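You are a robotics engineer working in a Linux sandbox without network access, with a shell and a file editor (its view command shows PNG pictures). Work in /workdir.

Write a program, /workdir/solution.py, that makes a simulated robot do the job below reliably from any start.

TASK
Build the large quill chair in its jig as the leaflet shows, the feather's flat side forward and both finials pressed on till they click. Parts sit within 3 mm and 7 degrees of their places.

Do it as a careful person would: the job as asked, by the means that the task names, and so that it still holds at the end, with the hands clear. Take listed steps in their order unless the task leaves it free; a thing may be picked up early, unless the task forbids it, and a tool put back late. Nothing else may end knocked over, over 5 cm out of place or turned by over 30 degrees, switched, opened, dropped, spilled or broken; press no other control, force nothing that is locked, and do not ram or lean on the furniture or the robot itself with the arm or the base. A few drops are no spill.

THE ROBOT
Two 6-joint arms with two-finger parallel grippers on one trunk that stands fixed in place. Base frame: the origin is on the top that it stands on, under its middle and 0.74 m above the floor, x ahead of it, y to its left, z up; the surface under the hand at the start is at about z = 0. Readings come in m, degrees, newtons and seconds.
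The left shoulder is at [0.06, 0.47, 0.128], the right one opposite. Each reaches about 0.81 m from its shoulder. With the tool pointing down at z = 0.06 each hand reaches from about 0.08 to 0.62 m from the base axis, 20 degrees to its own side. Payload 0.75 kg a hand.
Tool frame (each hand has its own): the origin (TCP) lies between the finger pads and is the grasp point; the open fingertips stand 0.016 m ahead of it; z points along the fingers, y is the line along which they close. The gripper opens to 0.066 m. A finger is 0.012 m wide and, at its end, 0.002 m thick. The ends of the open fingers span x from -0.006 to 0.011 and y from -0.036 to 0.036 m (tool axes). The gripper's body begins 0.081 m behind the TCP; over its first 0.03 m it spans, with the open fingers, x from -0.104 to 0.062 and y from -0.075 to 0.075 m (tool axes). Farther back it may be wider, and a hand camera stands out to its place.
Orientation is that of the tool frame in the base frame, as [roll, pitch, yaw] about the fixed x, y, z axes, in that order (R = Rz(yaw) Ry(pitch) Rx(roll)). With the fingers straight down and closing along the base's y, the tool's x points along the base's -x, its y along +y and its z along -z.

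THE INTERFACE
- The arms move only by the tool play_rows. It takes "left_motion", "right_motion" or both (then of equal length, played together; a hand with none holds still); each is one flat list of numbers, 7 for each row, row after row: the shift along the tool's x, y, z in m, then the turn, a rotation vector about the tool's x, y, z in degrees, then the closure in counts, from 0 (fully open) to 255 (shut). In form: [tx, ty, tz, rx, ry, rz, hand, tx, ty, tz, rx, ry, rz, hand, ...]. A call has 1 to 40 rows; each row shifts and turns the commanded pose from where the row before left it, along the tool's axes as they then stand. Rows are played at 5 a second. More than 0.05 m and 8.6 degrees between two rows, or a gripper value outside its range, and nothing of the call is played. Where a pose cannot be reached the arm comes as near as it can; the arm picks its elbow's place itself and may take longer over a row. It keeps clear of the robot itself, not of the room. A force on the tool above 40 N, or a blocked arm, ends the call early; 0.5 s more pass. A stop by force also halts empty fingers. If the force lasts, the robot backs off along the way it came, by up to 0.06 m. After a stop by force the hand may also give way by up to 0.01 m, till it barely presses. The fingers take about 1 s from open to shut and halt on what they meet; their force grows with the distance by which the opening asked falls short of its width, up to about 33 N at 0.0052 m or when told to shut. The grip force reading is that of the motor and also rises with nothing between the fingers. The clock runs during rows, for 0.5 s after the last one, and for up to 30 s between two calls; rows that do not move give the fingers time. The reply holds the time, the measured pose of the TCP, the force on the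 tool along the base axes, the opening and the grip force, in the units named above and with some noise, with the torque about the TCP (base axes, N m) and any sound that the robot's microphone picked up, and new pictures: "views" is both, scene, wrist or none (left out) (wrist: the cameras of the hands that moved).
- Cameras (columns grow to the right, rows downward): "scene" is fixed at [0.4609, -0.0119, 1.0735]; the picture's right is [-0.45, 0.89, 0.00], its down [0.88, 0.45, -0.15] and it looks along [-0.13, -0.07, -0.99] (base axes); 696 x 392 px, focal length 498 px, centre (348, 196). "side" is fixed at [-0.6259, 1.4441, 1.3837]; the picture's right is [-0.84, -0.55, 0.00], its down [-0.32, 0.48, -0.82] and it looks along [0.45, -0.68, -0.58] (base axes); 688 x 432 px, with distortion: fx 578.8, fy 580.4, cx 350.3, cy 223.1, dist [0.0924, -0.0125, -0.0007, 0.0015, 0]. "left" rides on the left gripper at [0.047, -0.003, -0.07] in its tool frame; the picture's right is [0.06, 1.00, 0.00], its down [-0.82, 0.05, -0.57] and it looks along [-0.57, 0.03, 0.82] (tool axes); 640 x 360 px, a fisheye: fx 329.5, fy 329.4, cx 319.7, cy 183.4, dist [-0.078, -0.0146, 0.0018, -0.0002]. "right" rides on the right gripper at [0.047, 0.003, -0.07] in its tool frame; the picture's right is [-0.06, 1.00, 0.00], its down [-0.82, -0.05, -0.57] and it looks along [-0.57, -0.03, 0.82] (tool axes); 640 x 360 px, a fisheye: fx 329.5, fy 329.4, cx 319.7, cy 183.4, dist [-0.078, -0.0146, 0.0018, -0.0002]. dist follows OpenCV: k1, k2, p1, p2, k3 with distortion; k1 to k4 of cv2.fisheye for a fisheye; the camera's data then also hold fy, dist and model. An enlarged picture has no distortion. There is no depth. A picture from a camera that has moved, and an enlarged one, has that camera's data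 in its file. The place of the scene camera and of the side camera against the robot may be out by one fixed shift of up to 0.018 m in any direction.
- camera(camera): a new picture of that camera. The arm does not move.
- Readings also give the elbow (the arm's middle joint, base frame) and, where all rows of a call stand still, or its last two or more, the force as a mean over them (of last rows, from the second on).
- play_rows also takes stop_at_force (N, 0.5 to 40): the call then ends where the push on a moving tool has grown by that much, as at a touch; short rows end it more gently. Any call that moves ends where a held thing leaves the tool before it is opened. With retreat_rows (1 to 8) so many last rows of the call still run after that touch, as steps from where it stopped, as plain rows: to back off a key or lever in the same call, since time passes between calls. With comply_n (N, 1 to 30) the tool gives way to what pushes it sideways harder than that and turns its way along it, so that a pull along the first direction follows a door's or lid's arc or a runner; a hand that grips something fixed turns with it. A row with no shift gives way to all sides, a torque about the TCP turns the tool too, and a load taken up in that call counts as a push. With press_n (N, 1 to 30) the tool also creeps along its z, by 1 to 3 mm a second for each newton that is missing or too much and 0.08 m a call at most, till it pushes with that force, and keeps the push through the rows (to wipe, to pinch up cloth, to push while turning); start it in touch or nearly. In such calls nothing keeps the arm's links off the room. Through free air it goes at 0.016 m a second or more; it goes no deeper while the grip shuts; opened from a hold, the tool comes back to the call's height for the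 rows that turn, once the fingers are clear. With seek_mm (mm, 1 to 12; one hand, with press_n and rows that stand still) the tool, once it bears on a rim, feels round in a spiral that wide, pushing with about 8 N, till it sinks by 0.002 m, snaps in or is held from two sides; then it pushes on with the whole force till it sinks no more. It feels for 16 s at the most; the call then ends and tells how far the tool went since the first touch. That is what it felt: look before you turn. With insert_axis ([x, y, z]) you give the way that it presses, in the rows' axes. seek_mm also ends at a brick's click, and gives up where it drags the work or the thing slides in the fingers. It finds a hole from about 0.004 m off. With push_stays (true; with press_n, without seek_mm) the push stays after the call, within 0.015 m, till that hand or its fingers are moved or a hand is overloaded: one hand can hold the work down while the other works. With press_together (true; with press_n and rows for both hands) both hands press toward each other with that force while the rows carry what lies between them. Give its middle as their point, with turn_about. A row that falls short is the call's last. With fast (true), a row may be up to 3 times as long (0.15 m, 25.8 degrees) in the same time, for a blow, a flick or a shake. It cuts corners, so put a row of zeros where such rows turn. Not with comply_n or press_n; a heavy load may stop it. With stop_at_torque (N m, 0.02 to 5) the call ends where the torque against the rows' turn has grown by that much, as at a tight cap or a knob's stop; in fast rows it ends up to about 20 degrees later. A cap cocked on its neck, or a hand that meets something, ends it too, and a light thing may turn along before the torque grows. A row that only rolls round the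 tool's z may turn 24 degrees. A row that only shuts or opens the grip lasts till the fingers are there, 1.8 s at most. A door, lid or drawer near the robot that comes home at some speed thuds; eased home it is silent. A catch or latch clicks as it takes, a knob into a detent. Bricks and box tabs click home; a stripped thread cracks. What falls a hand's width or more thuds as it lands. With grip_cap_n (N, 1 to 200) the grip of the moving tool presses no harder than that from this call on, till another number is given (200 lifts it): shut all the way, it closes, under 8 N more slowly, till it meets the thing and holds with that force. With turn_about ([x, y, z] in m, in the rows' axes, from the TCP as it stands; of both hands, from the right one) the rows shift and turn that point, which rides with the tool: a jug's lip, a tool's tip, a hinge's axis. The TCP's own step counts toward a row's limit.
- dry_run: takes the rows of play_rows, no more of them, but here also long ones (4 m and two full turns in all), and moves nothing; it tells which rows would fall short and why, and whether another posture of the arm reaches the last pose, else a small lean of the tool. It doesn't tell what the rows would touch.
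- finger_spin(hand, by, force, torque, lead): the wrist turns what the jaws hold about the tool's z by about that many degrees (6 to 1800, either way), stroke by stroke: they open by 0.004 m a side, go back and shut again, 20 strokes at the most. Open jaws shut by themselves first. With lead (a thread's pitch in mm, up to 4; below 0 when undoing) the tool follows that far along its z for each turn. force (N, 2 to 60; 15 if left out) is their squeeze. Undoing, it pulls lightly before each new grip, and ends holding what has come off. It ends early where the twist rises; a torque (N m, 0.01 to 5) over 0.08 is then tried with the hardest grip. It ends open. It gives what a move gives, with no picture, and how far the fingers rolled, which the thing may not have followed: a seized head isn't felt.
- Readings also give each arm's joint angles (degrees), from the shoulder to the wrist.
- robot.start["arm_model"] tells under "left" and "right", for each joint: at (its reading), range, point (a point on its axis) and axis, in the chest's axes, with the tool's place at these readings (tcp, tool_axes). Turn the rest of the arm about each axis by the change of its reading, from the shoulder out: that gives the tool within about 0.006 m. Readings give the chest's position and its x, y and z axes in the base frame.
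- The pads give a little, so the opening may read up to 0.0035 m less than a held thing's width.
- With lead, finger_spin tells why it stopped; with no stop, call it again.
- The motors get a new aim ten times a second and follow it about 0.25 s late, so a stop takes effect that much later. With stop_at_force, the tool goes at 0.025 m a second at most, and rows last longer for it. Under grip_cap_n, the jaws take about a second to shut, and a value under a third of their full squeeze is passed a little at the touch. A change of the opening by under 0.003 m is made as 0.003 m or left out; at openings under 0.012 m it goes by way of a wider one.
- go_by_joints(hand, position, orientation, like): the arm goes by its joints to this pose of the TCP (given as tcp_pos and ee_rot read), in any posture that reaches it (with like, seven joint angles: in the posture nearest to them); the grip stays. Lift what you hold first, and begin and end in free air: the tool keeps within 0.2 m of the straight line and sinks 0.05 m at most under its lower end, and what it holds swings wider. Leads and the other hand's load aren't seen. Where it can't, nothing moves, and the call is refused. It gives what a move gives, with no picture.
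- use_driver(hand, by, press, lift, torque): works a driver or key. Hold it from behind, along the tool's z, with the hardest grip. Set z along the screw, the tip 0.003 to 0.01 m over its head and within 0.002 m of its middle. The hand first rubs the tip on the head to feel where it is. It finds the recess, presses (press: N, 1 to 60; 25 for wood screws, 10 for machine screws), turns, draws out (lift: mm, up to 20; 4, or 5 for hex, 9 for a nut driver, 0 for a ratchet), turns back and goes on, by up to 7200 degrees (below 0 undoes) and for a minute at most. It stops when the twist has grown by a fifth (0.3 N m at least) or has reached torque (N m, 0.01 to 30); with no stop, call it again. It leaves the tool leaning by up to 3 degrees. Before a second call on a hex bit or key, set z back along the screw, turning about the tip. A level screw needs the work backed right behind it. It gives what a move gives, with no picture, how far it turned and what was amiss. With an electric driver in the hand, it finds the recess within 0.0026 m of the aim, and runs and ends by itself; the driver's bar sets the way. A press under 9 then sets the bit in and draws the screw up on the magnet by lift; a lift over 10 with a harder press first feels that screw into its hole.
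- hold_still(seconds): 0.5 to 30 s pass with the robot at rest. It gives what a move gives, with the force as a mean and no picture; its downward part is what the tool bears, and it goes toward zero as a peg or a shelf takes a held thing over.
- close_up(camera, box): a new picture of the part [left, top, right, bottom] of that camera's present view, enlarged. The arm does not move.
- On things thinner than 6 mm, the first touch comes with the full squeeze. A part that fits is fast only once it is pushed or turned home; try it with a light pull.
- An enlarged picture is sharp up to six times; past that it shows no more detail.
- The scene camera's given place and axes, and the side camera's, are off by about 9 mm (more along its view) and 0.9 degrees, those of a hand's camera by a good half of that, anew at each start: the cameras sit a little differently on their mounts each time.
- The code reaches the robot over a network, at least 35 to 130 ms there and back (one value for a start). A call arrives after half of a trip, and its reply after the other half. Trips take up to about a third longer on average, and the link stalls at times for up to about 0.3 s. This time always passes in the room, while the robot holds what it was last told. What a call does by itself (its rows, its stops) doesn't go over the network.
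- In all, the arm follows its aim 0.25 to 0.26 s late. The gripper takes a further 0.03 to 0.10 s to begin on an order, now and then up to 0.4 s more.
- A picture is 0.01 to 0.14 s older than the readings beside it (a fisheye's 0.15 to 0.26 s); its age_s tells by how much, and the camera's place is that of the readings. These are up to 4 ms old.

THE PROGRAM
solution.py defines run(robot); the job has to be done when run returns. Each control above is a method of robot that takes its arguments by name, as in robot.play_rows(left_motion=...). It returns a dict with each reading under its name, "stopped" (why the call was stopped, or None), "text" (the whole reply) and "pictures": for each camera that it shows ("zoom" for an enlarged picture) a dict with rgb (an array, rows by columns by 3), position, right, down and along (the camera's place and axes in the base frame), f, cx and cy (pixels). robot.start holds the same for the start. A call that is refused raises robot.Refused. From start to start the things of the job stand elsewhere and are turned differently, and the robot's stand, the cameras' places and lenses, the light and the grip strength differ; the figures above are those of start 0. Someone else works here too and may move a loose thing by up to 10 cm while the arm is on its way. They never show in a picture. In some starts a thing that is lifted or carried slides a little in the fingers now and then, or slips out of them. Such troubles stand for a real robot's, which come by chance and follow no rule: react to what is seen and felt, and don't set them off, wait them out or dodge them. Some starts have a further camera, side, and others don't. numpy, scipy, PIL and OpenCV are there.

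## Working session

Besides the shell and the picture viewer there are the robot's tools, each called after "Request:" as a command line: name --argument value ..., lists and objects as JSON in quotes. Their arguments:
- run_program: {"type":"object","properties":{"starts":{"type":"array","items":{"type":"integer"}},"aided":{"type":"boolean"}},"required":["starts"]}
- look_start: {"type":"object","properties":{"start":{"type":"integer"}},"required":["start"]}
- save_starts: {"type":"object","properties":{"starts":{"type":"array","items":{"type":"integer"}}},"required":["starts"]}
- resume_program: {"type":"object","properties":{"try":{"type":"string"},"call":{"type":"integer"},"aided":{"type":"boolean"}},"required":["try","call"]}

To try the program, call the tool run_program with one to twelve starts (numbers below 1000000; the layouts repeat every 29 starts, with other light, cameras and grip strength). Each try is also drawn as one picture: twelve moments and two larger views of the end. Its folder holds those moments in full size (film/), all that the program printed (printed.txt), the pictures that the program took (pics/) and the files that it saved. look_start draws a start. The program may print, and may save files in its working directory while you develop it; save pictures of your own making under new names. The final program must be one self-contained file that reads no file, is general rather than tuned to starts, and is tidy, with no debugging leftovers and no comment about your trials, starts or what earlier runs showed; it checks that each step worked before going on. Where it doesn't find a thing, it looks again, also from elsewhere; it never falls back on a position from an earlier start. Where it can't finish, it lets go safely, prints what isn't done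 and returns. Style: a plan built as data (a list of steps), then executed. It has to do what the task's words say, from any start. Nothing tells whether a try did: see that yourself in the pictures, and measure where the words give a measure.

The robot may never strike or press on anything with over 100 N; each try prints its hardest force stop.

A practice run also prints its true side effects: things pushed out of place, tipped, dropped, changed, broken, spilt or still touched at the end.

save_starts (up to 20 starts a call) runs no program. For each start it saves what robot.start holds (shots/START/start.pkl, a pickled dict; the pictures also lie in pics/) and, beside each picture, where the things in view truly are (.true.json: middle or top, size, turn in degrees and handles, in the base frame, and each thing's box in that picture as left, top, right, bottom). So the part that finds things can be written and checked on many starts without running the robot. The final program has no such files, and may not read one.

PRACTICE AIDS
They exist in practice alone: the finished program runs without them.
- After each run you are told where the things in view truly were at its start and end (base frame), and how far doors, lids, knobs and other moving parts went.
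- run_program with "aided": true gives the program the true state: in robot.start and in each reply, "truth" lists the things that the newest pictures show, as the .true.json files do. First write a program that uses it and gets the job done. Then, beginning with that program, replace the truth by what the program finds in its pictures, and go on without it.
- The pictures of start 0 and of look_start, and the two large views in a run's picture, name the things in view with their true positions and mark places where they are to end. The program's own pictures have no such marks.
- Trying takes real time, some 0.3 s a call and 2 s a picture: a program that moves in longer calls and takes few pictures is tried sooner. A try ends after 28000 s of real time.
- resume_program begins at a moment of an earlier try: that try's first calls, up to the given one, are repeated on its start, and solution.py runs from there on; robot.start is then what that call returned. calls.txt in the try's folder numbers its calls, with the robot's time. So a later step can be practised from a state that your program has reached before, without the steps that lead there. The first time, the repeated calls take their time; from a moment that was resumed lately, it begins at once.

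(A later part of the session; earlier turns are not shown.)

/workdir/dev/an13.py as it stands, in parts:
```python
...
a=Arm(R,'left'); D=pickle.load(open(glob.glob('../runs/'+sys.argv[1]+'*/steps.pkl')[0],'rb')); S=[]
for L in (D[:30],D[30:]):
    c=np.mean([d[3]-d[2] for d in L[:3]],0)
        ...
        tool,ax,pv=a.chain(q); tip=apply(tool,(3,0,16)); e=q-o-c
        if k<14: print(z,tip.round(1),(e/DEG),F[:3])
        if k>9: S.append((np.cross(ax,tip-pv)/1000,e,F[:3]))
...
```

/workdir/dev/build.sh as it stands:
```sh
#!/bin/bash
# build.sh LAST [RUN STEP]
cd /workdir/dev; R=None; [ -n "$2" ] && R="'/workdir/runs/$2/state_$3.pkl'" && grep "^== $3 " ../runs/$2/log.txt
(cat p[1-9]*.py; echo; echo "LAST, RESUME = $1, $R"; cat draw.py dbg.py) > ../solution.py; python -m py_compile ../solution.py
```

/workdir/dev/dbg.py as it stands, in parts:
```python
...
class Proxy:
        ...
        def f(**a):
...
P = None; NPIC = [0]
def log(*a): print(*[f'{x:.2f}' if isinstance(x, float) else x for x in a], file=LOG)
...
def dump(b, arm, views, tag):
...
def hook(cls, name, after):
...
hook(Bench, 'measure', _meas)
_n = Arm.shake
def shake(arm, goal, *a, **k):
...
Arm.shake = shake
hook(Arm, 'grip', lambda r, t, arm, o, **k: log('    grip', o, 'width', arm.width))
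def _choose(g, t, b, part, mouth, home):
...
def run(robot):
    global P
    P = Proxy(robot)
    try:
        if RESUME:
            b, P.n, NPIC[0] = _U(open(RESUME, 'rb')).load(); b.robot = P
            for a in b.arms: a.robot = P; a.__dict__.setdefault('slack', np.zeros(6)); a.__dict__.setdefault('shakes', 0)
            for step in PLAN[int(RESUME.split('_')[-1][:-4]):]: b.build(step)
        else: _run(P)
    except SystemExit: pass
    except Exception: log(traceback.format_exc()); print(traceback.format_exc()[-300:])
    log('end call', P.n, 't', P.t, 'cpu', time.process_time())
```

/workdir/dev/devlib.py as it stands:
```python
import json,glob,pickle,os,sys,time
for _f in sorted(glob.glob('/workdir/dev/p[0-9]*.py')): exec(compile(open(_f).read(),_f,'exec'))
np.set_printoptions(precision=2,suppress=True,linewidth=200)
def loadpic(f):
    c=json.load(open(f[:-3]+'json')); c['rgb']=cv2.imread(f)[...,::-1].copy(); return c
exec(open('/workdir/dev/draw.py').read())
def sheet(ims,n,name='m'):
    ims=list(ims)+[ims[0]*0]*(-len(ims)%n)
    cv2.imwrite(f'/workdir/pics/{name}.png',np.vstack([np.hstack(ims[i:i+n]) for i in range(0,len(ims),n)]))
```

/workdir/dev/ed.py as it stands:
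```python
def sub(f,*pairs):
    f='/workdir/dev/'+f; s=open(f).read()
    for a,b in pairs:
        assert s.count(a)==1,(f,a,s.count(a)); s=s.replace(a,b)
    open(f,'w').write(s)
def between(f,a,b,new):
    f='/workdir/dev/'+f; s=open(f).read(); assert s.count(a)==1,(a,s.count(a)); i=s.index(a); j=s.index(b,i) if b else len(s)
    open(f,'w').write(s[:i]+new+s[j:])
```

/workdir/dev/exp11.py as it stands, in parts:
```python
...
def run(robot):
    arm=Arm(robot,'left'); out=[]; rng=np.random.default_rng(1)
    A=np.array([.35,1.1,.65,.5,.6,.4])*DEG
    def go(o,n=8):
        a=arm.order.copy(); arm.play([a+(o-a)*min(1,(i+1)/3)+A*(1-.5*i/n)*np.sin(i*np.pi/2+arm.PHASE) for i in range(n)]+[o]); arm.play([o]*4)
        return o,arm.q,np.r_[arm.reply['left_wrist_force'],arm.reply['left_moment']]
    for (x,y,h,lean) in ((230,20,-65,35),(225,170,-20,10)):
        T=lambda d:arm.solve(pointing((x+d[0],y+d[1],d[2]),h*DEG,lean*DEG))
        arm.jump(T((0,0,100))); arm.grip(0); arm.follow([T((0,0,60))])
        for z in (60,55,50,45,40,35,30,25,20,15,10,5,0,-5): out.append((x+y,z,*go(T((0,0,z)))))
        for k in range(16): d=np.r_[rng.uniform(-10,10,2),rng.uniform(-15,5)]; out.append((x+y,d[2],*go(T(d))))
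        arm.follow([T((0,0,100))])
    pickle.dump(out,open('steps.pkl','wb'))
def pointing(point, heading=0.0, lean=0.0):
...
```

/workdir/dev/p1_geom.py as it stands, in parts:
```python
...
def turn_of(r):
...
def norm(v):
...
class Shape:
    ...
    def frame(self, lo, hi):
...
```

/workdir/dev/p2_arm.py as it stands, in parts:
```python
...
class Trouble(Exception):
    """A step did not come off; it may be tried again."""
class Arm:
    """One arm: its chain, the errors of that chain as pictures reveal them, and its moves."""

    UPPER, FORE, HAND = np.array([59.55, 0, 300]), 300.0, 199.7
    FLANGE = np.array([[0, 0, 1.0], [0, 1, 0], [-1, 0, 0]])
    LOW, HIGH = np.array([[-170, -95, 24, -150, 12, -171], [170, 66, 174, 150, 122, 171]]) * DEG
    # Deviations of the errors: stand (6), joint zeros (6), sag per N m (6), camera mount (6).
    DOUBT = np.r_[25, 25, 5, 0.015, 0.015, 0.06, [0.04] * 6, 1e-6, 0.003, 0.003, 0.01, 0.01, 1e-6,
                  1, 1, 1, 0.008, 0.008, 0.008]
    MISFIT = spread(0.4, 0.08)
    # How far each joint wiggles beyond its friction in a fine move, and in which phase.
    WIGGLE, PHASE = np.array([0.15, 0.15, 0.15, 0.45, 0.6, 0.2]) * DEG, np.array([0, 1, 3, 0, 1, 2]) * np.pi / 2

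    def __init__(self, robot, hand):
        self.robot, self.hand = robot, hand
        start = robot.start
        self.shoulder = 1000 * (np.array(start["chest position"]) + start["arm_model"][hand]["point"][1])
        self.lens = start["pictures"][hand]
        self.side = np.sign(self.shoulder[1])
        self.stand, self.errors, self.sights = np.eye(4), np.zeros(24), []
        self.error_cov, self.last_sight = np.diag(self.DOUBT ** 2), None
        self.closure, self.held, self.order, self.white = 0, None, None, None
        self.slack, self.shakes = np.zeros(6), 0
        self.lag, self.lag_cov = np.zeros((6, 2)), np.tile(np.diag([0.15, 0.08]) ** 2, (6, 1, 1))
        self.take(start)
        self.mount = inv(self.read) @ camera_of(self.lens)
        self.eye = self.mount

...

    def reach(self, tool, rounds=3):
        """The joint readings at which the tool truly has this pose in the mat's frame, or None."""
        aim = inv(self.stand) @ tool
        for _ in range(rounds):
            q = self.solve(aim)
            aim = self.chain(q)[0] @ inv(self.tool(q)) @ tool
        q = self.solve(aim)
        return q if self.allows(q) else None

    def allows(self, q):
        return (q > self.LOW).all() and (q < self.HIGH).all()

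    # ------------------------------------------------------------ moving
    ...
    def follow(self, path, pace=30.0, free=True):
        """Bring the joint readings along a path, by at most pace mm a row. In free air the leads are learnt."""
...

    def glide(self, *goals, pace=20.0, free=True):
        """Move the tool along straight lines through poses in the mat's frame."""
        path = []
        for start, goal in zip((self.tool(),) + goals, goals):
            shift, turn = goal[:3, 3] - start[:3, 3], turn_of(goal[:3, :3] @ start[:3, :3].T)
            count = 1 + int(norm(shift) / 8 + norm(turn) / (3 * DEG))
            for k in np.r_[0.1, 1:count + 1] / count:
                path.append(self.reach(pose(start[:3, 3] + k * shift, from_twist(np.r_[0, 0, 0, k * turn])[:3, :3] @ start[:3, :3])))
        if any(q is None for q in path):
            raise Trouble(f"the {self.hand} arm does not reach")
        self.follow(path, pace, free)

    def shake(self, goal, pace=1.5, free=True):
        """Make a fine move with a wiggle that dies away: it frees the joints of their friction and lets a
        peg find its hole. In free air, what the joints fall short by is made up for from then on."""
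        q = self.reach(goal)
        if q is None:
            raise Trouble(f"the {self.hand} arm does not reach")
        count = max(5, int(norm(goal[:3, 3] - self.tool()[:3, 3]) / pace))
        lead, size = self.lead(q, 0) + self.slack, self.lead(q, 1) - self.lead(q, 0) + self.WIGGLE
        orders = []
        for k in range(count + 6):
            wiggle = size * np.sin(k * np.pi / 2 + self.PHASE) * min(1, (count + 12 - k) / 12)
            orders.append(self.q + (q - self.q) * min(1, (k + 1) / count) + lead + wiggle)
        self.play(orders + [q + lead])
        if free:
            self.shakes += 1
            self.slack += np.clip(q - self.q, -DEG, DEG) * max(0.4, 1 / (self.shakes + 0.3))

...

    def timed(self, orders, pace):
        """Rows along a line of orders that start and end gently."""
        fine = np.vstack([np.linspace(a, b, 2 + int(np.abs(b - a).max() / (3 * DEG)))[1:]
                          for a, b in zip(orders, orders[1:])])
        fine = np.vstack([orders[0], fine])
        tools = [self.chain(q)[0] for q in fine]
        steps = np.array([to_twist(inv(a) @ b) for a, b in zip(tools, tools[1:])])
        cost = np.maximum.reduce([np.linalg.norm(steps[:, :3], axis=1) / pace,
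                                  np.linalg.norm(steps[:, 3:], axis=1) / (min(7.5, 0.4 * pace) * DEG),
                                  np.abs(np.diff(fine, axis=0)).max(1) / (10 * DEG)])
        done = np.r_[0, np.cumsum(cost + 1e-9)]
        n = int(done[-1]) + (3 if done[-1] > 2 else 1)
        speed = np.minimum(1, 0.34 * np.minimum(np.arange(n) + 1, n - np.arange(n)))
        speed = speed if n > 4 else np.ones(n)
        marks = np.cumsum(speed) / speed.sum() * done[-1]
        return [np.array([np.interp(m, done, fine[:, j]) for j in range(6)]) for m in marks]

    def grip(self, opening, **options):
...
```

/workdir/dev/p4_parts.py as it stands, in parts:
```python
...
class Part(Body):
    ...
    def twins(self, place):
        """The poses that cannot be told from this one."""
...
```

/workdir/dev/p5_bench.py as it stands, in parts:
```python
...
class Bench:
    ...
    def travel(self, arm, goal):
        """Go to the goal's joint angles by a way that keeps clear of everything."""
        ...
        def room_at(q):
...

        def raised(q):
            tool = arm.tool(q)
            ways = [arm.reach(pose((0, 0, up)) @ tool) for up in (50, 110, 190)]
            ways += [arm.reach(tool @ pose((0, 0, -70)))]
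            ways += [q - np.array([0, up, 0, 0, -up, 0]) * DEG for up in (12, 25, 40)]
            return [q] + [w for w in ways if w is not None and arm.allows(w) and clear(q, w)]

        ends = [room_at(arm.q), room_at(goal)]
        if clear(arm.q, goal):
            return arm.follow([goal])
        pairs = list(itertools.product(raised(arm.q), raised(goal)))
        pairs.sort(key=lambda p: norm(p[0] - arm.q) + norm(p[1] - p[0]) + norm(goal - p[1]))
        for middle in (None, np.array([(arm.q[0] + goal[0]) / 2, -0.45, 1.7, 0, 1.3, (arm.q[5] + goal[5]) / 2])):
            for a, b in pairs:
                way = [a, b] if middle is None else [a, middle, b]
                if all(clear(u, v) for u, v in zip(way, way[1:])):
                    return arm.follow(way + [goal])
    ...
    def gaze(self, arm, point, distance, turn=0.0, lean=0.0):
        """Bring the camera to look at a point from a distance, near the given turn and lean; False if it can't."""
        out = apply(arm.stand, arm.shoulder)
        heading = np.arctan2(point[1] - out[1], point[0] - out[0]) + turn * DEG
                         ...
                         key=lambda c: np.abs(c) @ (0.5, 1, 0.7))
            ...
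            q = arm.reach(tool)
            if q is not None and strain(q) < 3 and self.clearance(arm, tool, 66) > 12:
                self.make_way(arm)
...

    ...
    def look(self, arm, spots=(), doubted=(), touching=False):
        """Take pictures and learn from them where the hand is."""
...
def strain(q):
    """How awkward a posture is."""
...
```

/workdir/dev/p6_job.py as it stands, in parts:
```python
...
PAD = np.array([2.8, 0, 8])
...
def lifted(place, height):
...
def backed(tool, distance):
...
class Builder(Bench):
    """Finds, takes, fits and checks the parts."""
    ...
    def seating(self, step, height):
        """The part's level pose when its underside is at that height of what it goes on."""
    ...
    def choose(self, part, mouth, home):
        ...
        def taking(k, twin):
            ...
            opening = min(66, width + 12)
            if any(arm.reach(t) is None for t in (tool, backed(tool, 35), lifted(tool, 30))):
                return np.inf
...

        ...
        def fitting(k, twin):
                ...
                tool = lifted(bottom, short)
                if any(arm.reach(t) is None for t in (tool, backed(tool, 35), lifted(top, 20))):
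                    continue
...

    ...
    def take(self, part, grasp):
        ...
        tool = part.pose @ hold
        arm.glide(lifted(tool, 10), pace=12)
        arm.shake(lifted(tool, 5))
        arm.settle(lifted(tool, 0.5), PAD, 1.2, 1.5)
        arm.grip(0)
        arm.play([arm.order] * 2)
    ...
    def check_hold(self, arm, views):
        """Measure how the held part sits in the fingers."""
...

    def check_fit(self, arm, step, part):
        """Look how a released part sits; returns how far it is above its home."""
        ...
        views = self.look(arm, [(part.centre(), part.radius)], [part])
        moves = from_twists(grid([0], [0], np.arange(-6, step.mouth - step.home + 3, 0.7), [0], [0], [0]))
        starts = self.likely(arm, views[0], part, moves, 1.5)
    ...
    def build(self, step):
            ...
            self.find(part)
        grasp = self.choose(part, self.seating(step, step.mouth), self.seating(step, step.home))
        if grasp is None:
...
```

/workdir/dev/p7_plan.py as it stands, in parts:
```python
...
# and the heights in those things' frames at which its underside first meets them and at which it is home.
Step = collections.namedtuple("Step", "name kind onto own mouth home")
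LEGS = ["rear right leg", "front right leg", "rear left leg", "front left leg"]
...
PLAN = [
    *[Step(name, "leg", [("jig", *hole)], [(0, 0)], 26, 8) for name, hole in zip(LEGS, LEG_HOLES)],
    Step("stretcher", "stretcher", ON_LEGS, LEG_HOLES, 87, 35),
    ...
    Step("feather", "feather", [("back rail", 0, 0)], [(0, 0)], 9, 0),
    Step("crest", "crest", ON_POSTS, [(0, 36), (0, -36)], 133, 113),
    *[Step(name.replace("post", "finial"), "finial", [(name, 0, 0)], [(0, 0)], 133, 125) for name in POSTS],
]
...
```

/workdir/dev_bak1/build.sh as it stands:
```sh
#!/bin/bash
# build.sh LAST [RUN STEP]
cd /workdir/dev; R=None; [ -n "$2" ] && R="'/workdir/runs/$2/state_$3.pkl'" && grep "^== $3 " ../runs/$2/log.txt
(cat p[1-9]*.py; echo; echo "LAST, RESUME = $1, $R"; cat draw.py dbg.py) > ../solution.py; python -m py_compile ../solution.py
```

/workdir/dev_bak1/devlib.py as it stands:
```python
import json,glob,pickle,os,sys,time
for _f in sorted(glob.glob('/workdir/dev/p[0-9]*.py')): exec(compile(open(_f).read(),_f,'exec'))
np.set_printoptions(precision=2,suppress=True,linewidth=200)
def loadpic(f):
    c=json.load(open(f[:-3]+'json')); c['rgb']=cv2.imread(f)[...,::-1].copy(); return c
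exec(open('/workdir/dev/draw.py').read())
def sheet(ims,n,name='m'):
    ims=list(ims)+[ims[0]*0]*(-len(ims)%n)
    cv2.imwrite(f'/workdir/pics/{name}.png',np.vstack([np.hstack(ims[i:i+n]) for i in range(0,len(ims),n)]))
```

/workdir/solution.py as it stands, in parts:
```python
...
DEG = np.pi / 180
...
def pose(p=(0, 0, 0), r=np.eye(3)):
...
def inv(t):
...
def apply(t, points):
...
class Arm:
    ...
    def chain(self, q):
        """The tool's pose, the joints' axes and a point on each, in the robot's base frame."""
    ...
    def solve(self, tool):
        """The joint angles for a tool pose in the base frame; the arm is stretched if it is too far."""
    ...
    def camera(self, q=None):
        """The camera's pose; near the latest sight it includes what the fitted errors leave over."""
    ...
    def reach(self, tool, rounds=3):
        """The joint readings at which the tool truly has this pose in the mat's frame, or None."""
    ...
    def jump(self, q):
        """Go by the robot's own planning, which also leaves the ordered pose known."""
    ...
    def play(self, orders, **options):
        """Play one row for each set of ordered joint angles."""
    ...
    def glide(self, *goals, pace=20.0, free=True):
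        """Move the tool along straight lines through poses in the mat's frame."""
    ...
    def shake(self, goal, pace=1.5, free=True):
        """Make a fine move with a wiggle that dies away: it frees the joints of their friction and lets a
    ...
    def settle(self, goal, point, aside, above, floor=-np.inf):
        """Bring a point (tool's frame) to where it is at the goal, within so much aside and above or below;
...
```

Request:
run_program --starts '[0]'

```text
start 0: the program crashed; ended at 54 s after 28 calls; force stops 1, the hardest at 40 N; side effects: qc board is still touched; picture: runs/032_start0/film.png
truly, at the start (base frame, m): swan quill leg middle [0.455, 0.22, 0.054], turned -90.0 degrees; swan quill leg middle [0.455, 0.172, 0.054], turned -90.0 degrees; swan quill leg middle [0.455, 0.124, 0.054], turned -90.0 degrees; swan quill leg middle [0.455, 0.076, 0.054], turned -90.0 degrees; quill stretcher frame middle [0.35, 0.085, 0.023], turned -90.0 degrees; maple seat frame middle [0.339, 0.265, 0.022], turned -117.0 degrees; long quill post middle [0.465, -0.236, 0.08], turned -90.0 degrees; long quill post middle [0.465, -0.348, 0.08], turned -90.0 degrees; maple back rail middle [0.38, -0.25, 0.023], turned -90.0 degrees; feather splat middle [0.465, -0.289, 0.055], turned -90.0 degrees; arched crest rail middle [0.33, -0.25, 0.028], turned -90.0 degrees; drop-in seat pad middle [0.46, -0.448, 0.019], turned 165.0 degrees; brass finial middle [0.341, -0.378, 0.017], turned -106.0 degrees; brass finial middle [0.332, -0.466, 0.017], turned 129.0 degrees; weighted chair jig middle [0.325, -0.08, 0.023], turned -90.0 degrees; chair job board middle [0.36, -0.08, 0.014], turned -90.0 degrees
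truly, at the end (base frame, m): swan quill leg middle [0.455, 0.22, 0.054], turned -90.0 degrees; swan quill leg middle [0.455, 0.172, 0.054], turned -90.0 degrees; swan quill leg middle [0.455, 0.124, 0.054], turned -90.0 degrees; swan quill leg middle [0.455, 0.076, 0.054], turned -90.0 degrees; quill stretcher frame middle [0.35, 0.085, 0.023], turned -90.0 degrees; maple seat frame middle [0.339, 0.265, 0.022], turned -117.0 degrees; long quill post middle [0.465, -0.236, 0.08], turned -90.0 degrees; long quill post middle [0.465, -0.348, 0.08], turned -90.0 degrees; maple back rail middle [0.38, -0.25, 0.023], turned -90.0 degrees; feather splat middle [0.465, -0.289, 0.055], turned -90.0 degrees; arched crest rail middle [0.33, -0.25, 0.028], turned -90.0 degrees; drop-in seat pad middle [0.46, -0.448, 0.019], turned 166.0 degrees; brass finial middle [0.341, -0.378, 0.017], turned -106.0 degrees; brass finial middle [0.332, -0.466, 0.017], turned 129.0 degrees; weighted chair jig middle [0.325, -0.08, 0.023], turned -90.0 degrees; chair job board middle [0.36, -0.08, 0.014], turned -90.0 degrees
Traceback (most recent call last):
  File "solution.py", line 481, in run
    for z in (60,55,50,45,40,35,30,25,20,15,10,5,0,-5): out.append((x+y,z,*go(T((0,0,z)))))
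                                                                           ~~^^^^^^^^^^^^
  File "solution.py", line 476, in go
    a=arm.order.copy(); arm.play([a+(o-a)*min(1,(i+1)/3)+A*(1-.5*i/n)*np.sin(i*np.pi/2+arm.PHASE) for i in range(n)]+[o]); arm.play([o]*4)
                        ~~~~~~~~^^^^^^^^^^^^^^^^^^^^^^^^^^^^^^^^^^^^^^^^^^^^^^^^^^^^^^^^^^^^^^^^^^^^^^^^^^^^^^^^^^^^^^^^^
  File "solution.py", line 380, in play
    raise Trouble(f"the {self.hand} arm stopped: {self.reply['stopped']}")
<run_path>.Trouble: the left arm stopped: stopped in row 3 (left hand): the force on the tool passed its limit at 40 N (the readings are from after the stop); the commanded pose is now the measured one
```

```bash
cd /workdir/dev && python an13.py 032
```

```text
Traceback (most recent call last):
  File "/workdir/dev/an13.py", line 4, in <module>
    a=Arm(R,'left'); D=pickle.load(open(glob.glob('../runs/'+sys.argv[1]+'*/steps.pkl')[0],'rb')); S=[]
                                        ~~~~~~~~~~~~~~~~~~~~~~~~~~~~~~~~~~~~~~~~~~~~~~~^^^
IndexError: list index out of range
```

```bash
cd /workdir/dev && python - <<'E'
from ed import *
between('exp11.py','        for z in (60','        arm.follow([T((0,0,100))])\n    pickle','''        L=[]
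        for z in range(75,-5,-4):
            L.append((x+y,z,*go(T((0,0,z))))); 
            if L[-1][4][2]>17: break
        for k in range(16): d=np.r_[rng.uniform(-7,7,2),z+rng.uniform(-2,6)]; L.append((x+y,d[2],*go(T(d))))
        out.append(L); pickle.dump(out,open('steps.pkl','wb'))
''')
sub('exp11.py',('T((0,0,60))','T((0,0,75))'))
sub('an13.py',('(D[:30],D[30:])','D'),('if k<14:','if k<len(L)-16:'),('if k>9:','if k>len(L)-19:'))
E
cat p1_geom.py p2_arm.py exp11.py > ../solution.py
```

```text
(no output)
```

Request:
run_program --starts '[0]'

```text
start 0: the program ran to its end; ended at 254 s after 132 calls; force stops 0; side effects: none; picture: runs/033_start0/film.png
truly, at the start (base frame, m): swan quill leg middle [0.455, 0.22, 0.054], turned -90.0 degrees; swan quill leg middle [0.455, 0.172, 0.054], turned -90.0 degrees; swan quill leg middle [0.455, 0.124, 0.054], turned -90.0 degrees; swan quill leg middle [0.455, 0.076, 0.054], turned -90.0 degrees; quill stretcher frame middle [0.35, 0.085, 0.023], turned -90.0 degrees; maple seat frame middle [0.339, 0.265, 0.022], turned -117.0 degrees; long quill post middle [0.465, -0.236, 0.08], turned -90.0 degrees; long quill post middle [0.465, -0.348, 0.08], turned -90.0 degrees; maple back rail middle [0.38, -0.25, 0.023], turned -90.0 degrees; feather splat middle [0.465, -0.289, 0.055], turned -90.0 degrees; arched crest rail middle [0.33, -0.25, 0.028], turned -90.0 degrees; drop-in seat pad middle [0.46, -0.448, 0.019], turned 165.0 degrees; brass finial middle [0.341, -0.378, 0.017], turned -106.0 degrees; brass finial middle [0.332, -0.466, 0.017], turned 129.0 degrees; weighted chair jig middle [0.325, -0.08, 0.023], turned -90.0 degrees; chair job board middle [0.36, -0.08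, 0.014], turned -90.0 degrees
truly, at the end (base frame, m): swan quill leg middle [0.455, 0.22, 0.054], turned -90.0 degrees; swan quill leg middle [0.455, 0.172, 0.054], turned -90.0 degrees; swan quill leg middle [0.455, 0.124, 0.054], turned -90.0 degrees; swan quill leg middle [0.455, 0.076, 0.054], turned -90.0 degrees; quill stretcher frame middle [0.35, 0.085, 0.023], turned -90.0 degrees; maple seat frame middle [0.339, 0.265, 0.022], turned -117.0 degrees; long quill post middle [0.465, -0.236, 0.08], turned -90.0 degrees; long quill post middle [0.465, -0.348, 0.08], turned -90.0 degrees; maple back rail middle [0.38, -0.25, 0.023], turned -90.0 degrees; feather splat middle [0.465, -0.289, 0.055], turned -90.0 degrees; arched crest rail middle [0.33, -0.25, 0.028], turned -90.0 degrees; drop-in seat pad middle [0.46, -0.448, 0.019], turned 166.0 degrees; brass finial middle [0.341, -0.378, 0.017], turned -106.0 degrees; brass finial middle [0.332, -0.466, 0.017], turned 129.0 degrees; weighted chair jig middle [0.325, -0.08, 0.023], turned -90.0 degrees; chair job board middle [0.36, -0.08, 0.014], turned -90.0 degrees
```

```bash
cd /workdir/dev && python an13.py 033
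```

```text
75 [231.8  17.1  51.8] [ 0.1  -0.06 -0.01 -0.91  0.02  1.16] [-0.3  0.9 -0.6]
71 [232.   16.8  47.4] [-0.1   0.07 -0.1   0.44  0.1  -0.52] [ 0.7 -5.   1.1]
67 [232.5  17.6  43.4] [ 0.   -0.02  0.11  0.47 -0.12 -0.64] [ 1.8 -2.  -0.4]
63 [232.4  19.   39. ] [ 0.08 -0.07  0.09 -0.02  0.33  0.06] [-0.3  3.5 -1.8]
59 [231.5  17.6  34.5] [ 0.13  0.08  0.07 -1.31 -0.12  1.4 ] [-0.2 -2.  -1. ]
55 [232.7  17.5  31.1] [ 0.03  0.09  0.03  0.55 -0.15 -0.71] [ 2.3 -4.3  0.5]
51 [232.4  18.2  27.2] [ 0.13  0.02 -0.04 -0.53  0.23  0.5 ] [ 0.3  0.4 -1.7]
47 [230.9  18.4  22.2] [-0.04  0.05  0.16 -0.27  0.    0.34] [-0.5  2.8 -0.2]
43 [231.6  18.2  18.9] [ 0.13  0.05 -0.06 -1.42  0.25  1.53] [ 0.4  1.8 -1.4]
39 [231.4  17.7  15.6] [ 0.03 -0.   -0.05 -0.82  0.13  0.63] [-0.3 -2.1  0.8]
35 [231.8  16.6  14.7] [-0.03 -0.29 -0.14 -0.25  0.15  0.37] [0.6 1.9 0.5]
31 [233.1  15.9  14.6] [ 0.07 -0.73 -0.17 -0.07  0.13  0.23] [-2.1  3.3  7.4]
27 [234.   13.4  14.6] [ 0.03 -1.01 -0.31  0.88 -0.21 -0.88] [-0.1 -3.2  8.8]
23 [234.8  11.6  14.7] [ 0.25 -1.33 -0.65 -1.76 -0.02  2.16] [-2.1  3.9 12.4]
19 [235.5  10.3  14.8] [ 0.19 -1.78 -0.58 -0.34 -0.27  0.58] [-3.3  6.  17.8]
75 [223.1 172.8  53.2] [ 0.07  0.1  -0.14 -0.17  0.24  0.28] [-0.3 -2.5  0.8]
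71 [223.3 173.   49.2] [ 0.04 -0.07  0.12  0.01 -0.15 -0.17] [ 0.1  2.7 -1.5]
67 [223.1 172.4  45.5] [-0.11 -0.03  0.02  0.16 -0.09 -0.11] [ 1.2 -4.9 -0.3]
63 [222.5 173.5  40.5] [-0.16  0.08  0.09  0.22  0.07 -0.02] [ 1.7 -2.1 -1.7]
59 [222.9 173.2  36.4] [-0.01  0.14  0.02 -0.03  0.01 -0.1 ] [-0.8  2.5 -1.4]
55 [223.2 173.2  33.2] [-0.04  0.01  0.03  0.16 -0.   -0.14] [ 1.2 -2.  -0.9]
51 [222.8 172.5  30. ] [-0.13 -0.03 -0.11  0.08  0.13 -0.35] [ 2.5 -5.3  0.8]
47 [222.6 173.   25.9] [-0.11 -0.17  0.13  0.09 -0.13 -0.15] [ 0.2 -1.4  0. ]
43 [222.3 173.7  21.1] [-0.14 -0.01  0.09  0.12  0.09 -0.02] [-1.6  3.6 -1.3]
39 [222.4 173.7  17. ] [-0.14  0.04  0.05  0.16  0.12 -0.35] [-0.2  0.8 -0.8]
35 [222.2 173.6  13.1] [-0.21 -0.    0.1   0.26  0.03 -0.29] [ 0.4 -0.1 -2.3]
31 [222.2 173.   10.5] [-0.22 -0.12 -0.08  0.13  0.26 -0.27] [ 0.  -3.2  0.8]
27 [223.9 171.1  10.6] [-0.13 -0.62 -0.35  0.18  0.37 -0.03] [-0.8 -1.5 11.1]
23 [224.6 170.2  10.7] [-0.09 -1.36 -0.27  0.21  0.35 -0.13] [-2.8  7.3 16. ]
19 [225.4 168.8  10.4] [-0.23 -1.85 -0.45  0.55  0.59 -0.14] [-3.6  7.5 24.1]
[ 42.06 232.84 270.19  35.09 180.68   6.77] [0.22 0.37 0.69 3.86 0.76 2.89 0.43 0.59 0.43] [0.19 0.04 0.07 0.11 0.11 0.7 ]
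```

```bash
cd /workdir/dev && cat > exp10.py <<'E'
STIFF = np.array([43, 265, 240, 20, 110, 10.])
def plunge(self, goal, point, force, wig, share):
    q = self.reach(goal); tool, axes, pivots = self.chain(q)
    J = np.cross(axes, apply(tool, point) - pivots) / 1000
    push = J @ (0, 0, -force) / STIFF
    straight = np.linalg.solve(np.hstack([J, axes]).T, np.r_[0, 0, (push @ J)[2], 0, 0, 0])
    push = share * push + (1 - share) * straight
    lead, size = self.lead(q, 0) + self.slack, self.lead(q, 1) - self.lead(q, 0) + np.array(wig) * DEG
    orders = []; n, m = 8, 12
    for k in range(n + m + 6):
        wiggle = size * np.sin(k * np.pi / 2 + self.PHASE) * min(1, (n + m + 12 - k) / 12)
        orders.append(self.q + (q - self.q) * min(1, (k + 1) / n) + lead + wiggle + push * np.clip((k + 1 - n) / m, 0, 1))
    self.play(orders + [q + lead + push]); return push @ J * 1000
def fit_in(self, step, part, grasp):
    arm = grasp.arm
    def tool_at(height, above=0.0):
        return lifted(part.twins(self.seating(step, height))[grasp.twin], above) @ inv(arm.eye @ part.pose)
    def spots():
        return [(self.seating(step, step.mouth)[:3, 3], 18 + np.abs(step.own).max())]
    def miss(cam=None):
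        return ((arm.camera() if cam is None else cam) @ part.pose)[:3, 3] - self.seating(step, step.mouth)[:3, 3]
    self.travel(arm, arm.reach(tool_at(step.mouth, 20)))
    self.check_hold(arm, self.look(arm, spots()))
    arm.WIGGLE = np.array((.15,.15,.15,.2,.25,.2)) * DEG
    V = [((0, -.1, -.05, 0, 0, 0), 1), ((.15,.1,.1,.2,.25,.1), 1), ((.15,-.2,-.1,.55,.8,0), 1), ((.15,-.2,-.1,.55,.8,0), 0)]
    for trial in range(40):
        wig, share = V[trial % 4]
        arm.shake(tool_at(step.mouth, 13), 2.5); m0 = miss()
        self.check_hold(arm, self.look(arm, spots()))
        foot = (arm.eye @ part.pose)[:3, 3]; n = P.n
        arm.settle(tool_at(step.mouth, 6), foot, 1.3, 3); m1 = miss(); n = P.n - n
        d = plunge(arm, tool_at(step.mouth, -1), foot, 5, wig, share); m2 = miss()
        log('TEST', trial % 4, n, m1, m2, d, 'Fz', arm.reply['left_wrist_force'][2], self.jig.pose[:2, 3], (arm.slack / DEG).round(1).tolist())
        arm.shake(tool_at(step.mouth, m2[2] + 3), 3, False)
        arm.glide(tool_at(step.mouth, 20), pace=8, free=False)
        if trial % 8 == 7: arm.jump(arm.order); arm.slack *= 0; arm.shakes = 0
    raise SystemExit
Builder.fit_in = fit_in
E
./build.sh 3 025_start1 0; cat exp10.py >> ../solution.py
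```

```text
== 0 rear right leg call 37 t 84 cpu 56
```

Request:
resume_program --try "025_start1" --call 37

```text
start 1: the program ran to its end; ended at 1030 s after 353 calls; force stops 0; side effects: qc leg0 is still touched; picture: runs/034_start1/film.png
truly, at the start (base frame, m): swan quill leg middle [0.455, 0.17, 0.054], turned -90.0 degrees; swan quill leg middle [0.455, 0.122, 0.054], turned -90.0 degrees; swan quill leg middle [0.455, 0.074, 0.054], turned -90.0 degrees; swan quill leg middle [0.455, 0.026, 0.054], turned -90.0 degrees; quill stretcher frame middle [0.35, 0.035, 0.023], turned -90.0 degrees; maple seat frame middle [0.28, 0.208, 0.021], turned -110.0 degrees; long quill post middle [0.465, -0.286, 0.08], turned -90.0 degrees; long quill post middle [0.465, -0.398, 0.08], turned -90.0 degrees; maple back rail middle [0.38, -0.3, 0.023], turned -90.0 degrees; feather splat middle [0.465, -0.339, 0.055], turned -90.0 degrees; arched crest rail middle [0.508, -0.279, 0.02], turned 96.0 degrees; drop-in seat pad middle [0.313, -0.437, 0.019], turned -131.0 degrees; brass finial middle [0.373, -0.528, 0.017], turned 74.0 degrees; brass finial middle [0.43, -0.447, 0.017], turned -21.0 degrees; weighted chair jig middle [0.325, -0.13, 0.023], turned -90.0 degrees; chair job board middle [0.36, -0.13, 0.014], turned -90.0 degrees
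truly, at the end (base frame, m): swan quill leg middle [0.356, -0.165, 0.094], turned -26.0 degrees; swan quill leg middle [0.455, 0.122, 0.054], turned -90.0 degrees; swan quill leg middle [0.455, 0.074, 0.054], turned -90.0 degrees; swan quill leg middle [0.455, 0.026, 0.054], turned -90.0 degrees; quill stretcher frame middle [0.35, 0.035, 0.023], turned -90.0 degrees; maple seat frame middle [0.279, 0.208, 0.021], turned -110.0 degrees; long quill post middle [0.465, -0.286, 0.08], turned -90.0 degrees; long quill post middle [0.465, -0.398, 0.08], turned -90.0 degrees; maple back rail middle [0.38, -0.3, 0.023], turned -90.0 degrees; feather splat middle [0.465, -0.339, 0.055], turned -90.0 degrees; arched crest rail middle [0.508, -0.279, 0.02], turned 96.0 degrees; drop-in seat pad middle [0.313, -0.437, 0.019], turned -131.0 degrees; brass finial middle [0.372, -0.527, 0.017], turned 134.0 degrees; brass finial middle [0.431, -0.447, 0.017], turned -21.0 degrees; weighted chair jig middle [0.326, -0.131, 0.023], turned -90.0 degrees; chair job board middle [0.36, -0.13, 0.014], turned -90.0 degrees
```

```bash
cd /workdir/dev; grep -E "TEST|Error|trouble|end call" ../runs/034*/log.txt | sort -s -k2,2 | cut -c1-200
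```

```text
TEST 0 3 [-0.3 -0.6  3. ] [-1.6  3.3 -6.1] [ -2.4   4.3 -14.1] Fz -2.10 [-34.9  -0.1] [-0.1, -0.2, 0.2, 0.5, -0.3, -0.5]
TEST 0 1 [-0.3 -0.1  4.2] [-1.2  2.  -7.1] [ -2.3   4.3 -14.1] Fz -0.30 [-34.7  -0.2] [-0.1, 0.0, -0.1, 0.5, -0.1, -0.4]
TEST 0 2 [0.7 0.4 3.7] [-1.6  3.  -5.8] [ -2.3   4.3 -14.1] Fz 1.70 [-34.2  -0.7] [-0.1, -0.4, 0.2, 0.1, -0.2, -0.1]
TEST 0 5 [-0.7  2.   0.8] [-1.4  1.5 -5.3] [ -2.3   4.3 -14.1] Fz 3.70 [-34.1  -1. ] [0.0, -0.4, 0.0, -0.2, -0.2, 0.2]
TEST 0 1 [0.7 0.7 4.7] [-1.5  1.8 -7.2] [ -2.3   4.1 -13.9] Fz -1.70 [-34.   -1.6] [-0.0, -0.2, -0.3, 0.2, 0.0, -0.1]
TEST 0 5 [ 0.3 -1.3  6.7] [-2.   2.5 -9.7] [ -2.3   4.2 -14. ] Fz 0.70 [-34.   -1.7] [-0.2, -0.4, 0.3, 0.2, -0.2, -0.2]
TEST 0 1 [ 0.6 -0.2  6.5] [ -1.6   2.8 -10.3] [ -2.3   4.3 -14. ] Fz -3.50 [-34.   -1.7] [-0.1, -0.3, 0.2, 0.1, -0.4, -0.0]
TEST 0 1 [ 0.2 -0.6  7. ] [ -2.1   3.3 -10.3] [ -2.3   4.3 -14.2] Fz 1.10 [-34.1  -1.7] [-0.1, -0.0, 0.0, 0.4, -0.0, -0.4]
TEST 0 1 [-0.  -1.   7.9] [ -1.8   2.8 -12.5] [ -2.3   4.4 -14.2] Fz -0.50 [-34.1  -1.7] [0.0, -0.1, 0.2, 0.1, -0.5, 0.0]
TEST 0 2 [-0.1 -0.2  7.2] [ -1.9   3.1 -10.3] [ -2.2   4.5 -14.4] Fz -0.70 [-34.   -1.8] [-0.2, -0.2, 0.0, 0.2, -0.0, -0.2]
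TEST 1 5 [0.6 2.5 3.9] [-1.1  1.9 -6.9] [ -2.4   4.3 -14.1] Fz 1.70 [-34.9   0.1] [-0.1, 0.0, -0.2, 0.4, -0.1, -0.2]
TEST 1 1 [ 0.6 -0.8  6.8] [ -2.3   2.8 -10.4] [ -2.4   4.3 -14.1] Fz 0.90 [-34.6  -0.4] [-0.0, 0.1, -0.2, 0.3, -0.1, -0.2]
TEST 1 1 [0.2 0.3 5.8] [-1.7  2.2 -7.4] [ -2.3   4.3 -14.1] Fz -1.60 [-34.2  -0.6] [-0.0, -0.4, 0.0, 0.1, -0.1, -0.1]
TEST 1 2 [-0.5  0.1  6.1] [-2.4  2.6 -8.6] [ -2.3   4.3 -14.1] Fz 0.50 [-34.1  -1.1] [0.1, -0.3, 0.1, -0.2, -0.0, 0.3]
TEST 1 3 [-0.   0.6  3.3] [-1.6  1.6 -4.2] [ -2.3   4.2 -14. ] Fz 2.90 [-33.9  -1.6] [-0.1, -0.4, -0.2, 0.2, 0.0, -0.2]
TEST 1 2 [-0.3 -1.1  8.3] [ -1.9   3.2 -10.1] [ -2.3   4.2 -14. ] Fz -1.20 [-34.1  -1.7] [-0.1, -0.4, 0.4, 0.1, -0.4, -0.1]
TEST 1 2 [-0.2 -0.2  4.9] [-1.7  2.5 -6.5] [ -2.3   4.3 -14.1] Fz 0.30 [-33.9  -1.8] [-0.1, -0.5, 0.2, 0.4, -0.4, -0.3]
TEST 1 1 [0.7 0.4 7.4] [-1.8  2.9 -9.3] [ -2.3   4.3 -14.2] Fz 2.00 [-34.1  -1.7] [-0.1, 0.0, -0.1, 0.3, 0.0, -0.2]
TEST 1 4 [0.1 0.5 4.8] [-1.7  2.8 -6.8] [ -2.3   4.4 -14.3] Fz 2.80 [-34.   -1.7] [-0.1, -0.4, 0.2, 0.4, -0.3, -0.4]
TEST 1 3 [0.1 0.  4.3] [-0.9  2.6 -4.5] [ -2.1   4.5 -14.5] Fz 0.30 [-33.9  -1.8] [-0.2, -0.6, 0.3, 0.4, -0.4, -0.5]
TEST 2 1 [ 0.7 -0.4  7.6] [-2.3  3.6 -9. ] [ -2.4   4.3 -14.1] Fz 3.50 [-34.9   0.2] [-0.1, 0.1, -0.2, 0.5, 0.0, -0.3]
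TEST 2 1 [ 0.  -1.1  7.9] [-2.3  2.8 -8.4] [ -2.4   4.2 -14. ] Fz 0.00 [-34.4  -0.6] [-0.0, 0.1, -0.1, 0.2, -0.1, -0.0]
TEST 2 2 [ 1.  -0.1  6.1] [-2.   2.9 -8. ] [ -2.3   4.3 -14.2] Fz 0.10 [-34.2  -0.6] [0.0, -0.2, 0.1, -0.1, -0.1, 0.1]
TEST 2 1 [-0.7 -0.5  8.7] [-1.9  3.3 -7.2] [ -2.3   4.3 -14. ] Fz 2.40 [-34.2  -1.2] [0.1, -0.2, 0.0, -0.2, 0.1, 0.4]
TEST 2 1 [ 1.2 -0.3  8. ] [-1.4  1.9 -1.3] [ -2.3   4.3 -14.1] Fz 2.40 [-34.1  -1.7] [-0.1, -0.6, 0.3, 0.3, -0.3, -0.2]
TEST 2 5 [-0.  -0.5  8.1] [-2.   3.4 -4.5] [ -2.3   4.3 -14. ] Fz -0.10 [-34.1  -1.6] [-0.2, -0.6, 0.3, 0.4, -0.5, -0.5]
TEST 2 2 [-0.6  0.1  4. ] [-2.   3.2 -3.9] [ -2.3   4.4 -14.3] Fz 0.90 [-34.   -1.7] [-0.0, -0.5, -0.1, 0.1, 0.0, 0.1]
TEST 2 5 [ 0.3 -0.5  7.1] [-1.7  2.2 -3.9] [ -2.3   4.4 -14.2] Fz 2.30 [-34.1  -1.7] [-0.1, -0.4, 0.2, 0.4, -0.3, -0.2]
TEST 2 1 [0.7 0.5 3.1] [-1.4  2.5 -4.4] [ -2.2   4.5 -14.4] Fz 1.60 [-34.   -1.8] [-0.1, -0.6, 0.2, 0.4, -0.3, -0.4]
TEST 2 1 [-0.3 -0.3  5.7] [-1.9  3.3 -8.1] [ -2.1   4.6 -14.5] Fz -0.90 [-34.   -1.8] [-0.1, -0.6, 0.4, 0.6, -0.2, -0.7]
TEST 3 1 [-0.1  0.9  3.7] [-0.2 -0.7 -9.1] [ -0.    0.  -14.1] Fz 0.20 [-34.8  -0.1] [-0.1, 0.0, -0.1, 0.6, -0.0, -0.3]
TEST 3 1 [ 0.8 -1.   6.2] [ 0.2 -0.9 -8.3] [  0.  -0. -14.] Fz 2.30 [-34.3  -0.6] [-0.0, 0.1, -0.1, 0.2, 0.0, -0.0]
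TEST 3 2 [1.1 0.1 5.5] [ 0.7 -3.3  0. ] [  0.   -0.  -14.2] Fz 2.50 [-34.1  -0.9] [0.0, -0.1, -0.1, -0.1, 0.0, 0.2]
TEST 3 1 [-0.8  0.9  3.2] [ 1.9 -5.   0.3] [ -0.    0.  -13.9] Fz 7.00 [-34.1  -1.4] [0.1, -0.3, -0.1, -0.2, 0.0, 0.3]
TEST 3 5 [ 0.7 -1.6  6.9] [ -0.3  -1.1 -12.7] [ -0.   -0.  -13.9] Fz 1.10 [-34.   -1.7] [-0.0, -0.2, 0.2, -0.0, -0.1, 0.0]
TEST 3 4 [1.2 0.2 8.2] [ 1.7 -2.4  0.8] [ -0.   -0.  -14.1] Fz 4.40 [-34.1  -1.5] [-0.1, -0.3, 0.5, 0.1, -0.5, -0.2]
TEST 3 4 [-0.6  0.6  4.4] [ 0.7 -5.6  0.5] [  0.    0.  -14.2] Fz 7.00 [-34.   -1.7] [-0.1, -0.1, 0.1, 0.4, -0.2, -0.2]
TEST 3 3 [ 0.2 -0.5  6.4] [ 1.4 -3.2  0.8] [  0.    0.  -14.2] Fz 2.60 [-34.1  -1.7] [0.0, -0.2, 0.3, 0.5, -0.1, -0.3]
TEST 3 2 [0.6 0.  7.2] [ 0.4 -4.9  1. ] [ -0.    0.  -14.3] Fz 4.10 [-33.9  -1.8] [-0.2, -0.5, 0.3, 0.5, -0.4, -0.5]
TEST 3 2 [ 1.3 -0.1  6.4] [ 0.3 -4.7  2. ] [  0.   -0.  -14.5] Fz 6.30 [-33.9  -1.9] [-0.2, -0.4, 0.5, 0.4, -0.4, -0.3]
end call 390 t 1029.50 cpu 41.26
```

```bash
cd /workdir/dev && cat > e.py <<'E'
from ed import *
between('p2_arm.py','    # How far each joint wiggles','\n    def __init__','''    # Per joint: its stiffness in N m per radian, how far it wiggles beyond its friction, and in which phase.
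    STIFFNESS = np.array([43, 265, 240, 20, 110, 10.0])
    WIGGLE, PHASE = np.array([0.12, 0.1, 0.1, 0.17, 0.2, 0.15]) * DEG, np.array([0, 1, 3, 0, 1, 2]) * np.pi / 2
''')
between('p2_arm.py','    def reach(self','    def allows','''    def reach(self, tool, rounds=3):
        """The joint readings at which the tool truly has this pose in the mat's frame."""
        aim = inv(self.stand) @ tool
        for _ in range(rounds):
            q = self.solve(aim)
            aim = self.chain(q)[0] @ inv(self.tool(q)) @ tool
        return self.solve(aim)

    def reaches(self, *tools):
        return all(self.allows(self.reach(tool)) for tool in tools)

''')
between('p2_arm.py','    def shake(self','    def timed(','''    def wiggle(self, orders):
        """Play orders with a wiggle that dies away at the end; it frees the joints of their friction."""
        size, orders = self.lead(self.q, 1) - self.lead(self.q, 0) + self.WIGGLE, orders + orders[-1:] * 6
        self.play([order + size * np.sin(k * np.pi / 2 + self.PHASE) * min(1, (len(orders) + 6 - k) / 12)
                   for k, order in enumerate(orders)] + orders[-1:])

    def line(self, goal, pace):
        """Orders for a short straight move from where the tool is."""
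        start, lead = self.tool(), self.lead(self.q, 0) + self.slack
        return [q + lead for q in self.joints(start, goal, max(4, int(norm((goal - start)[:3, 3]) / pace)))]

    def creep(self, goal, pace=3.0, free=True):
        """Make a fine move. In free air, what the joints fall short by is made up for from then on."""
        self.wiggle(self.line(goal, pace))
        if free:
            self.creeps += 1
            self.slack += np.clip(self.reach(goal) - self.q, -DEG, DEG) * max(0.4, 1 / (self.creeps + 0.3))

    def settle(self, goal, point, aside, above):
        """Bring a point (tool's frame) to where it is at the goal, within so much aside and above or below."""
        for more in (1, 1, 1.15, 1.3):
            miss = apply(self.tool(), point) - apply(goal, point)
            if norm(miss[:2]) < aside * more and abs(miss[2]) < above * more:
                break
            self.creep(goal)

    def press(self, goal, point, force, keep=1.0, pace=1.5):
        """Go to the goal and push the point (tool's frame) straight down with a force, of which a share is
        kept up. The joints are ordered on by what that force bends them, so it does not slant."""
        tool, axes, pivots = self.chain(self.reach(goal))
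        levers = np.cross(axes, apply(tool, point) - pivots)[:, 2] / 1000
        bend = -levers / self.STIFFNESS
        bend *= max(force, min(1.8 * force, 0.0014 * force / -(bend @ levers)))
        orders = self.line(goal, pace)
        shares = np.r_[np.linspace(0, 1, 8 + int(force / 3))[1:], [1, 1, 1, (1 + keep) / 2, keep] if keep < 1 else []]
        self.wiggle(orders + [orders[-1] + share * bend for share in shares])

''')
between('p2_arm.py','    def glide(self','    def wiggle(','''    def joints(self, start, goal, count):
        """Joint readings for so many steps along the straight line between two poses in the mat's frame."""
        shift, turn = (goal - start)[:3, 3], turn_of(goal[:3, :3] @ start[:3, :3].T)
        path = [self.reach(pose(start[:3, 3] + k * shift, Rotation.from_rotvec(k * turn).as_matrix() @ start[:3, :3]))
                for k in np.arange(1, count + 1) / count]
        if not all(self.allows(q, 3 * DEG) for q in path):
            raise Trouble(f"the {self.hand} arm does not reach")
        return path

    def glide(self, *goals, pace=20.0, free=True):
        """Move the tool along straight lines through poses in the mat's frame."""
        legs = zip((self.tool(),) + goals, goals)
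        self.follow([q for a, b in legs for q in self.joints(a, b, 2 + int(norm((b - a)[:3, 3]) / 6))], pace, free)

''')
sub('p2_arm.py',('self.slack, self.shakes = np.zeros(6), 0\n        self.lag','self.slack, self.creeps = np.zeros(6), 0\n        self.lag'),
('self.slack, self.shakes =','self.slack, self.creeps ='),
('''    def allows(self, q):
        return (q > self.LOW).all() and (q < self.HIGH).all()''','''    def allows(self, q, margin=0.0):
        return (q > self.LOW - margin).all() and (q < self.HIGH + margin).all()'''))
sub('p5_bench.py',('if w is not None and arm.allows(w)','if arm.allows(w)'),('if q is not None and strain(q) < 3','if arm.allows(q) and strain(q) < 3'),
('''        ends = [room_at(arm.q), room_at(goal)]
''','''        if not arm.allows(goal):
            raise Trouble(f"the {arm.hand} arm does not reach")
        ends = [room_at(arm.q), room_at(goal)]
'''))
sub('p6_job.py',('if any(arm.reach(t) is None for t in (tool, backed(tool, 35), lifted(tool, 30))):','if not arm.reaches(tool, backed(tool, 35), lifted(tool, 30)):'),
('if any(arm.reach(t) is None for t in (tool, backed(tool, 35), lifted(top, 20))):','if not arm.reaches(tool, backed(tool, 35), lifted(top, 24)):'),
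('''        arm.glide(lifted(tool, 10), pace=12)
        arm.shake(lifted(tool, 5))
        arm.settle(lifted(tool, 0.5), PAD, 1.2, 1.5)
''','''        arm.creep(backed(tool, 16) if part.turns == 24 else lifted(tool, 16), 5)
        arm.settle(lifted(tool, 0.5), PAD, 1.4, 1.6)
'''),
("self.seating(step, step.mouth), self.seating(step, step.home))","self.seating(step, step.gates[0]), self.seating(step, step.home))"),
("np.arange(-6, step.mouth - step.home + 3, 0.7)","np.arange(-6, step.gates[0] - step.home + 3, 0.7)"))
between('p6_job.py','    def fit_in(self','    def check_fit(','''    def fit_in(self, step, part, grasp):
        arm, bottom = grasp.arm, step.home + grasp.short

        def tool_at(height):
            return part.twins(self.seating(step, height))[grasp.twin] @ inv(arm.eye @ part.pose)

        def foot():
            return (arm.eye @ part.pose)[:3, 3]

        def height(camera):
            return (camera @ part.pose - self.seating(step, 0))[2, 3]

        def seen_height(at, touching):
            views = self.look(arm, [(self.seating(step, at)[:3, 3], 18 + np.abs(step.own).max())], touching=touching)
            self.check_hold(arm, views)
            return height(views[0].pose)

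        def passes(gate):
            for force in (5, 7):
                arm.press(tool_at(min(gate - 1, height(arm.camera()))), foot(), force)
                now = height(arm.camera()) if gate - bottom < 10 else seen_height(gate, True)
                if not gate - 3.2 < now < gate - 0.7:
                    break
            return now < gate - 3.2

        def slides_home():
            now = height(arm.camera())
            while now > bottom + 20:
                arm.creep(tool_at(now - 16), free=False)
                now, before = height(arm.camera()), now
                if now > before - 9:
                    arm.press(tool_at(now), foot(), 6)
                    now = seen_height(now, True)
                    if now > before - 6:
                        return False
            if grasp.short:
                arm.creep(tool_at(bottom + 2), free=False)
                return True
            for force in (4, 8):
                arm.press(tool_at(bottom), foot(), force, keep=1.2 / force, pace=2.5)
                if seen_height(bottom, True) < bottom + 2.2:
                    return True
            return False

        self.travel(arm, arm.reach(tool_at(step.gates[0] + 24)))
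        for _ in range(4):
            arm.creep(tool_at(step.gates[0] + 15))
            seen_height(step.gates[0], False)
            arm.settle(tool_at(step.gates[0] + 6), foot(), 1.4, 3)
            if all(passes(gate) for gate in step.gates) and slides_home():
                break
            arm.creep(tool_at(max(height(arm.camera()) + 4, step.gates[0] + 7)), free=False)
        else:
            raise Trouble(f"the {part.name} does not go in")
        arm.grip(min(66, grasp.width + 8))
        arm.play([arm.order])
        part.pose = part.twins(self.seating(step, step.home))[grasp.twin]
        part.rides, arm.held = False, None
        arm.creep(backed(arm.tool(), 35), 6, free=False)

''')
sub('p7_plan.py',('own mouth home','own gates home'),('[(0, 0)], 26, 8)','[(0, 0)], [26], 8)'),('87, 35','[87, 78.5], 35'),('87, 78)','[87], 78)'),('10, 4)','[10], 4)'),('10, 1)','[10], 1)'),('133, 28','[133, 113.5], 28'),('9, 0)','[9], 0)'),('133, 113)','[133], 113)'),('133, 125','[133], 125'))
between('dbg.py','_n = Arm.shake',"hook(Arm, 'grip'",'''def _fine(name):
    f0 = getattr(Arm, name)
    def g(arm, goal, *a, **k):
        p = (arm.eye @ arm.held.pose)[:3, 3] if arm.held else PAD; f = lambda: apply(arm.tool(), p) - apply(goal, p)
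        b = f(); f0(arm, goal, *a, **k)
        log('    ' + name, a[1:2] or '', b, '->', f(), 'turn', turn_of(arm.tool()[:3, :3] @ goal[:3, :3].T) / DEG, f"Fz {arm.reply[arm.hand + '_wrist_force'][2]:.0f}")
    setattr(Arm, name, g)
_fine('creep'); _fine('press')
''')
sub('dbg.py',("'shakes'","'creeps'"))
E
python e.py; ./build.sh 6 025_start1 4
```

```text
== 4 stretcher call 327 t 435 cpu 117
```

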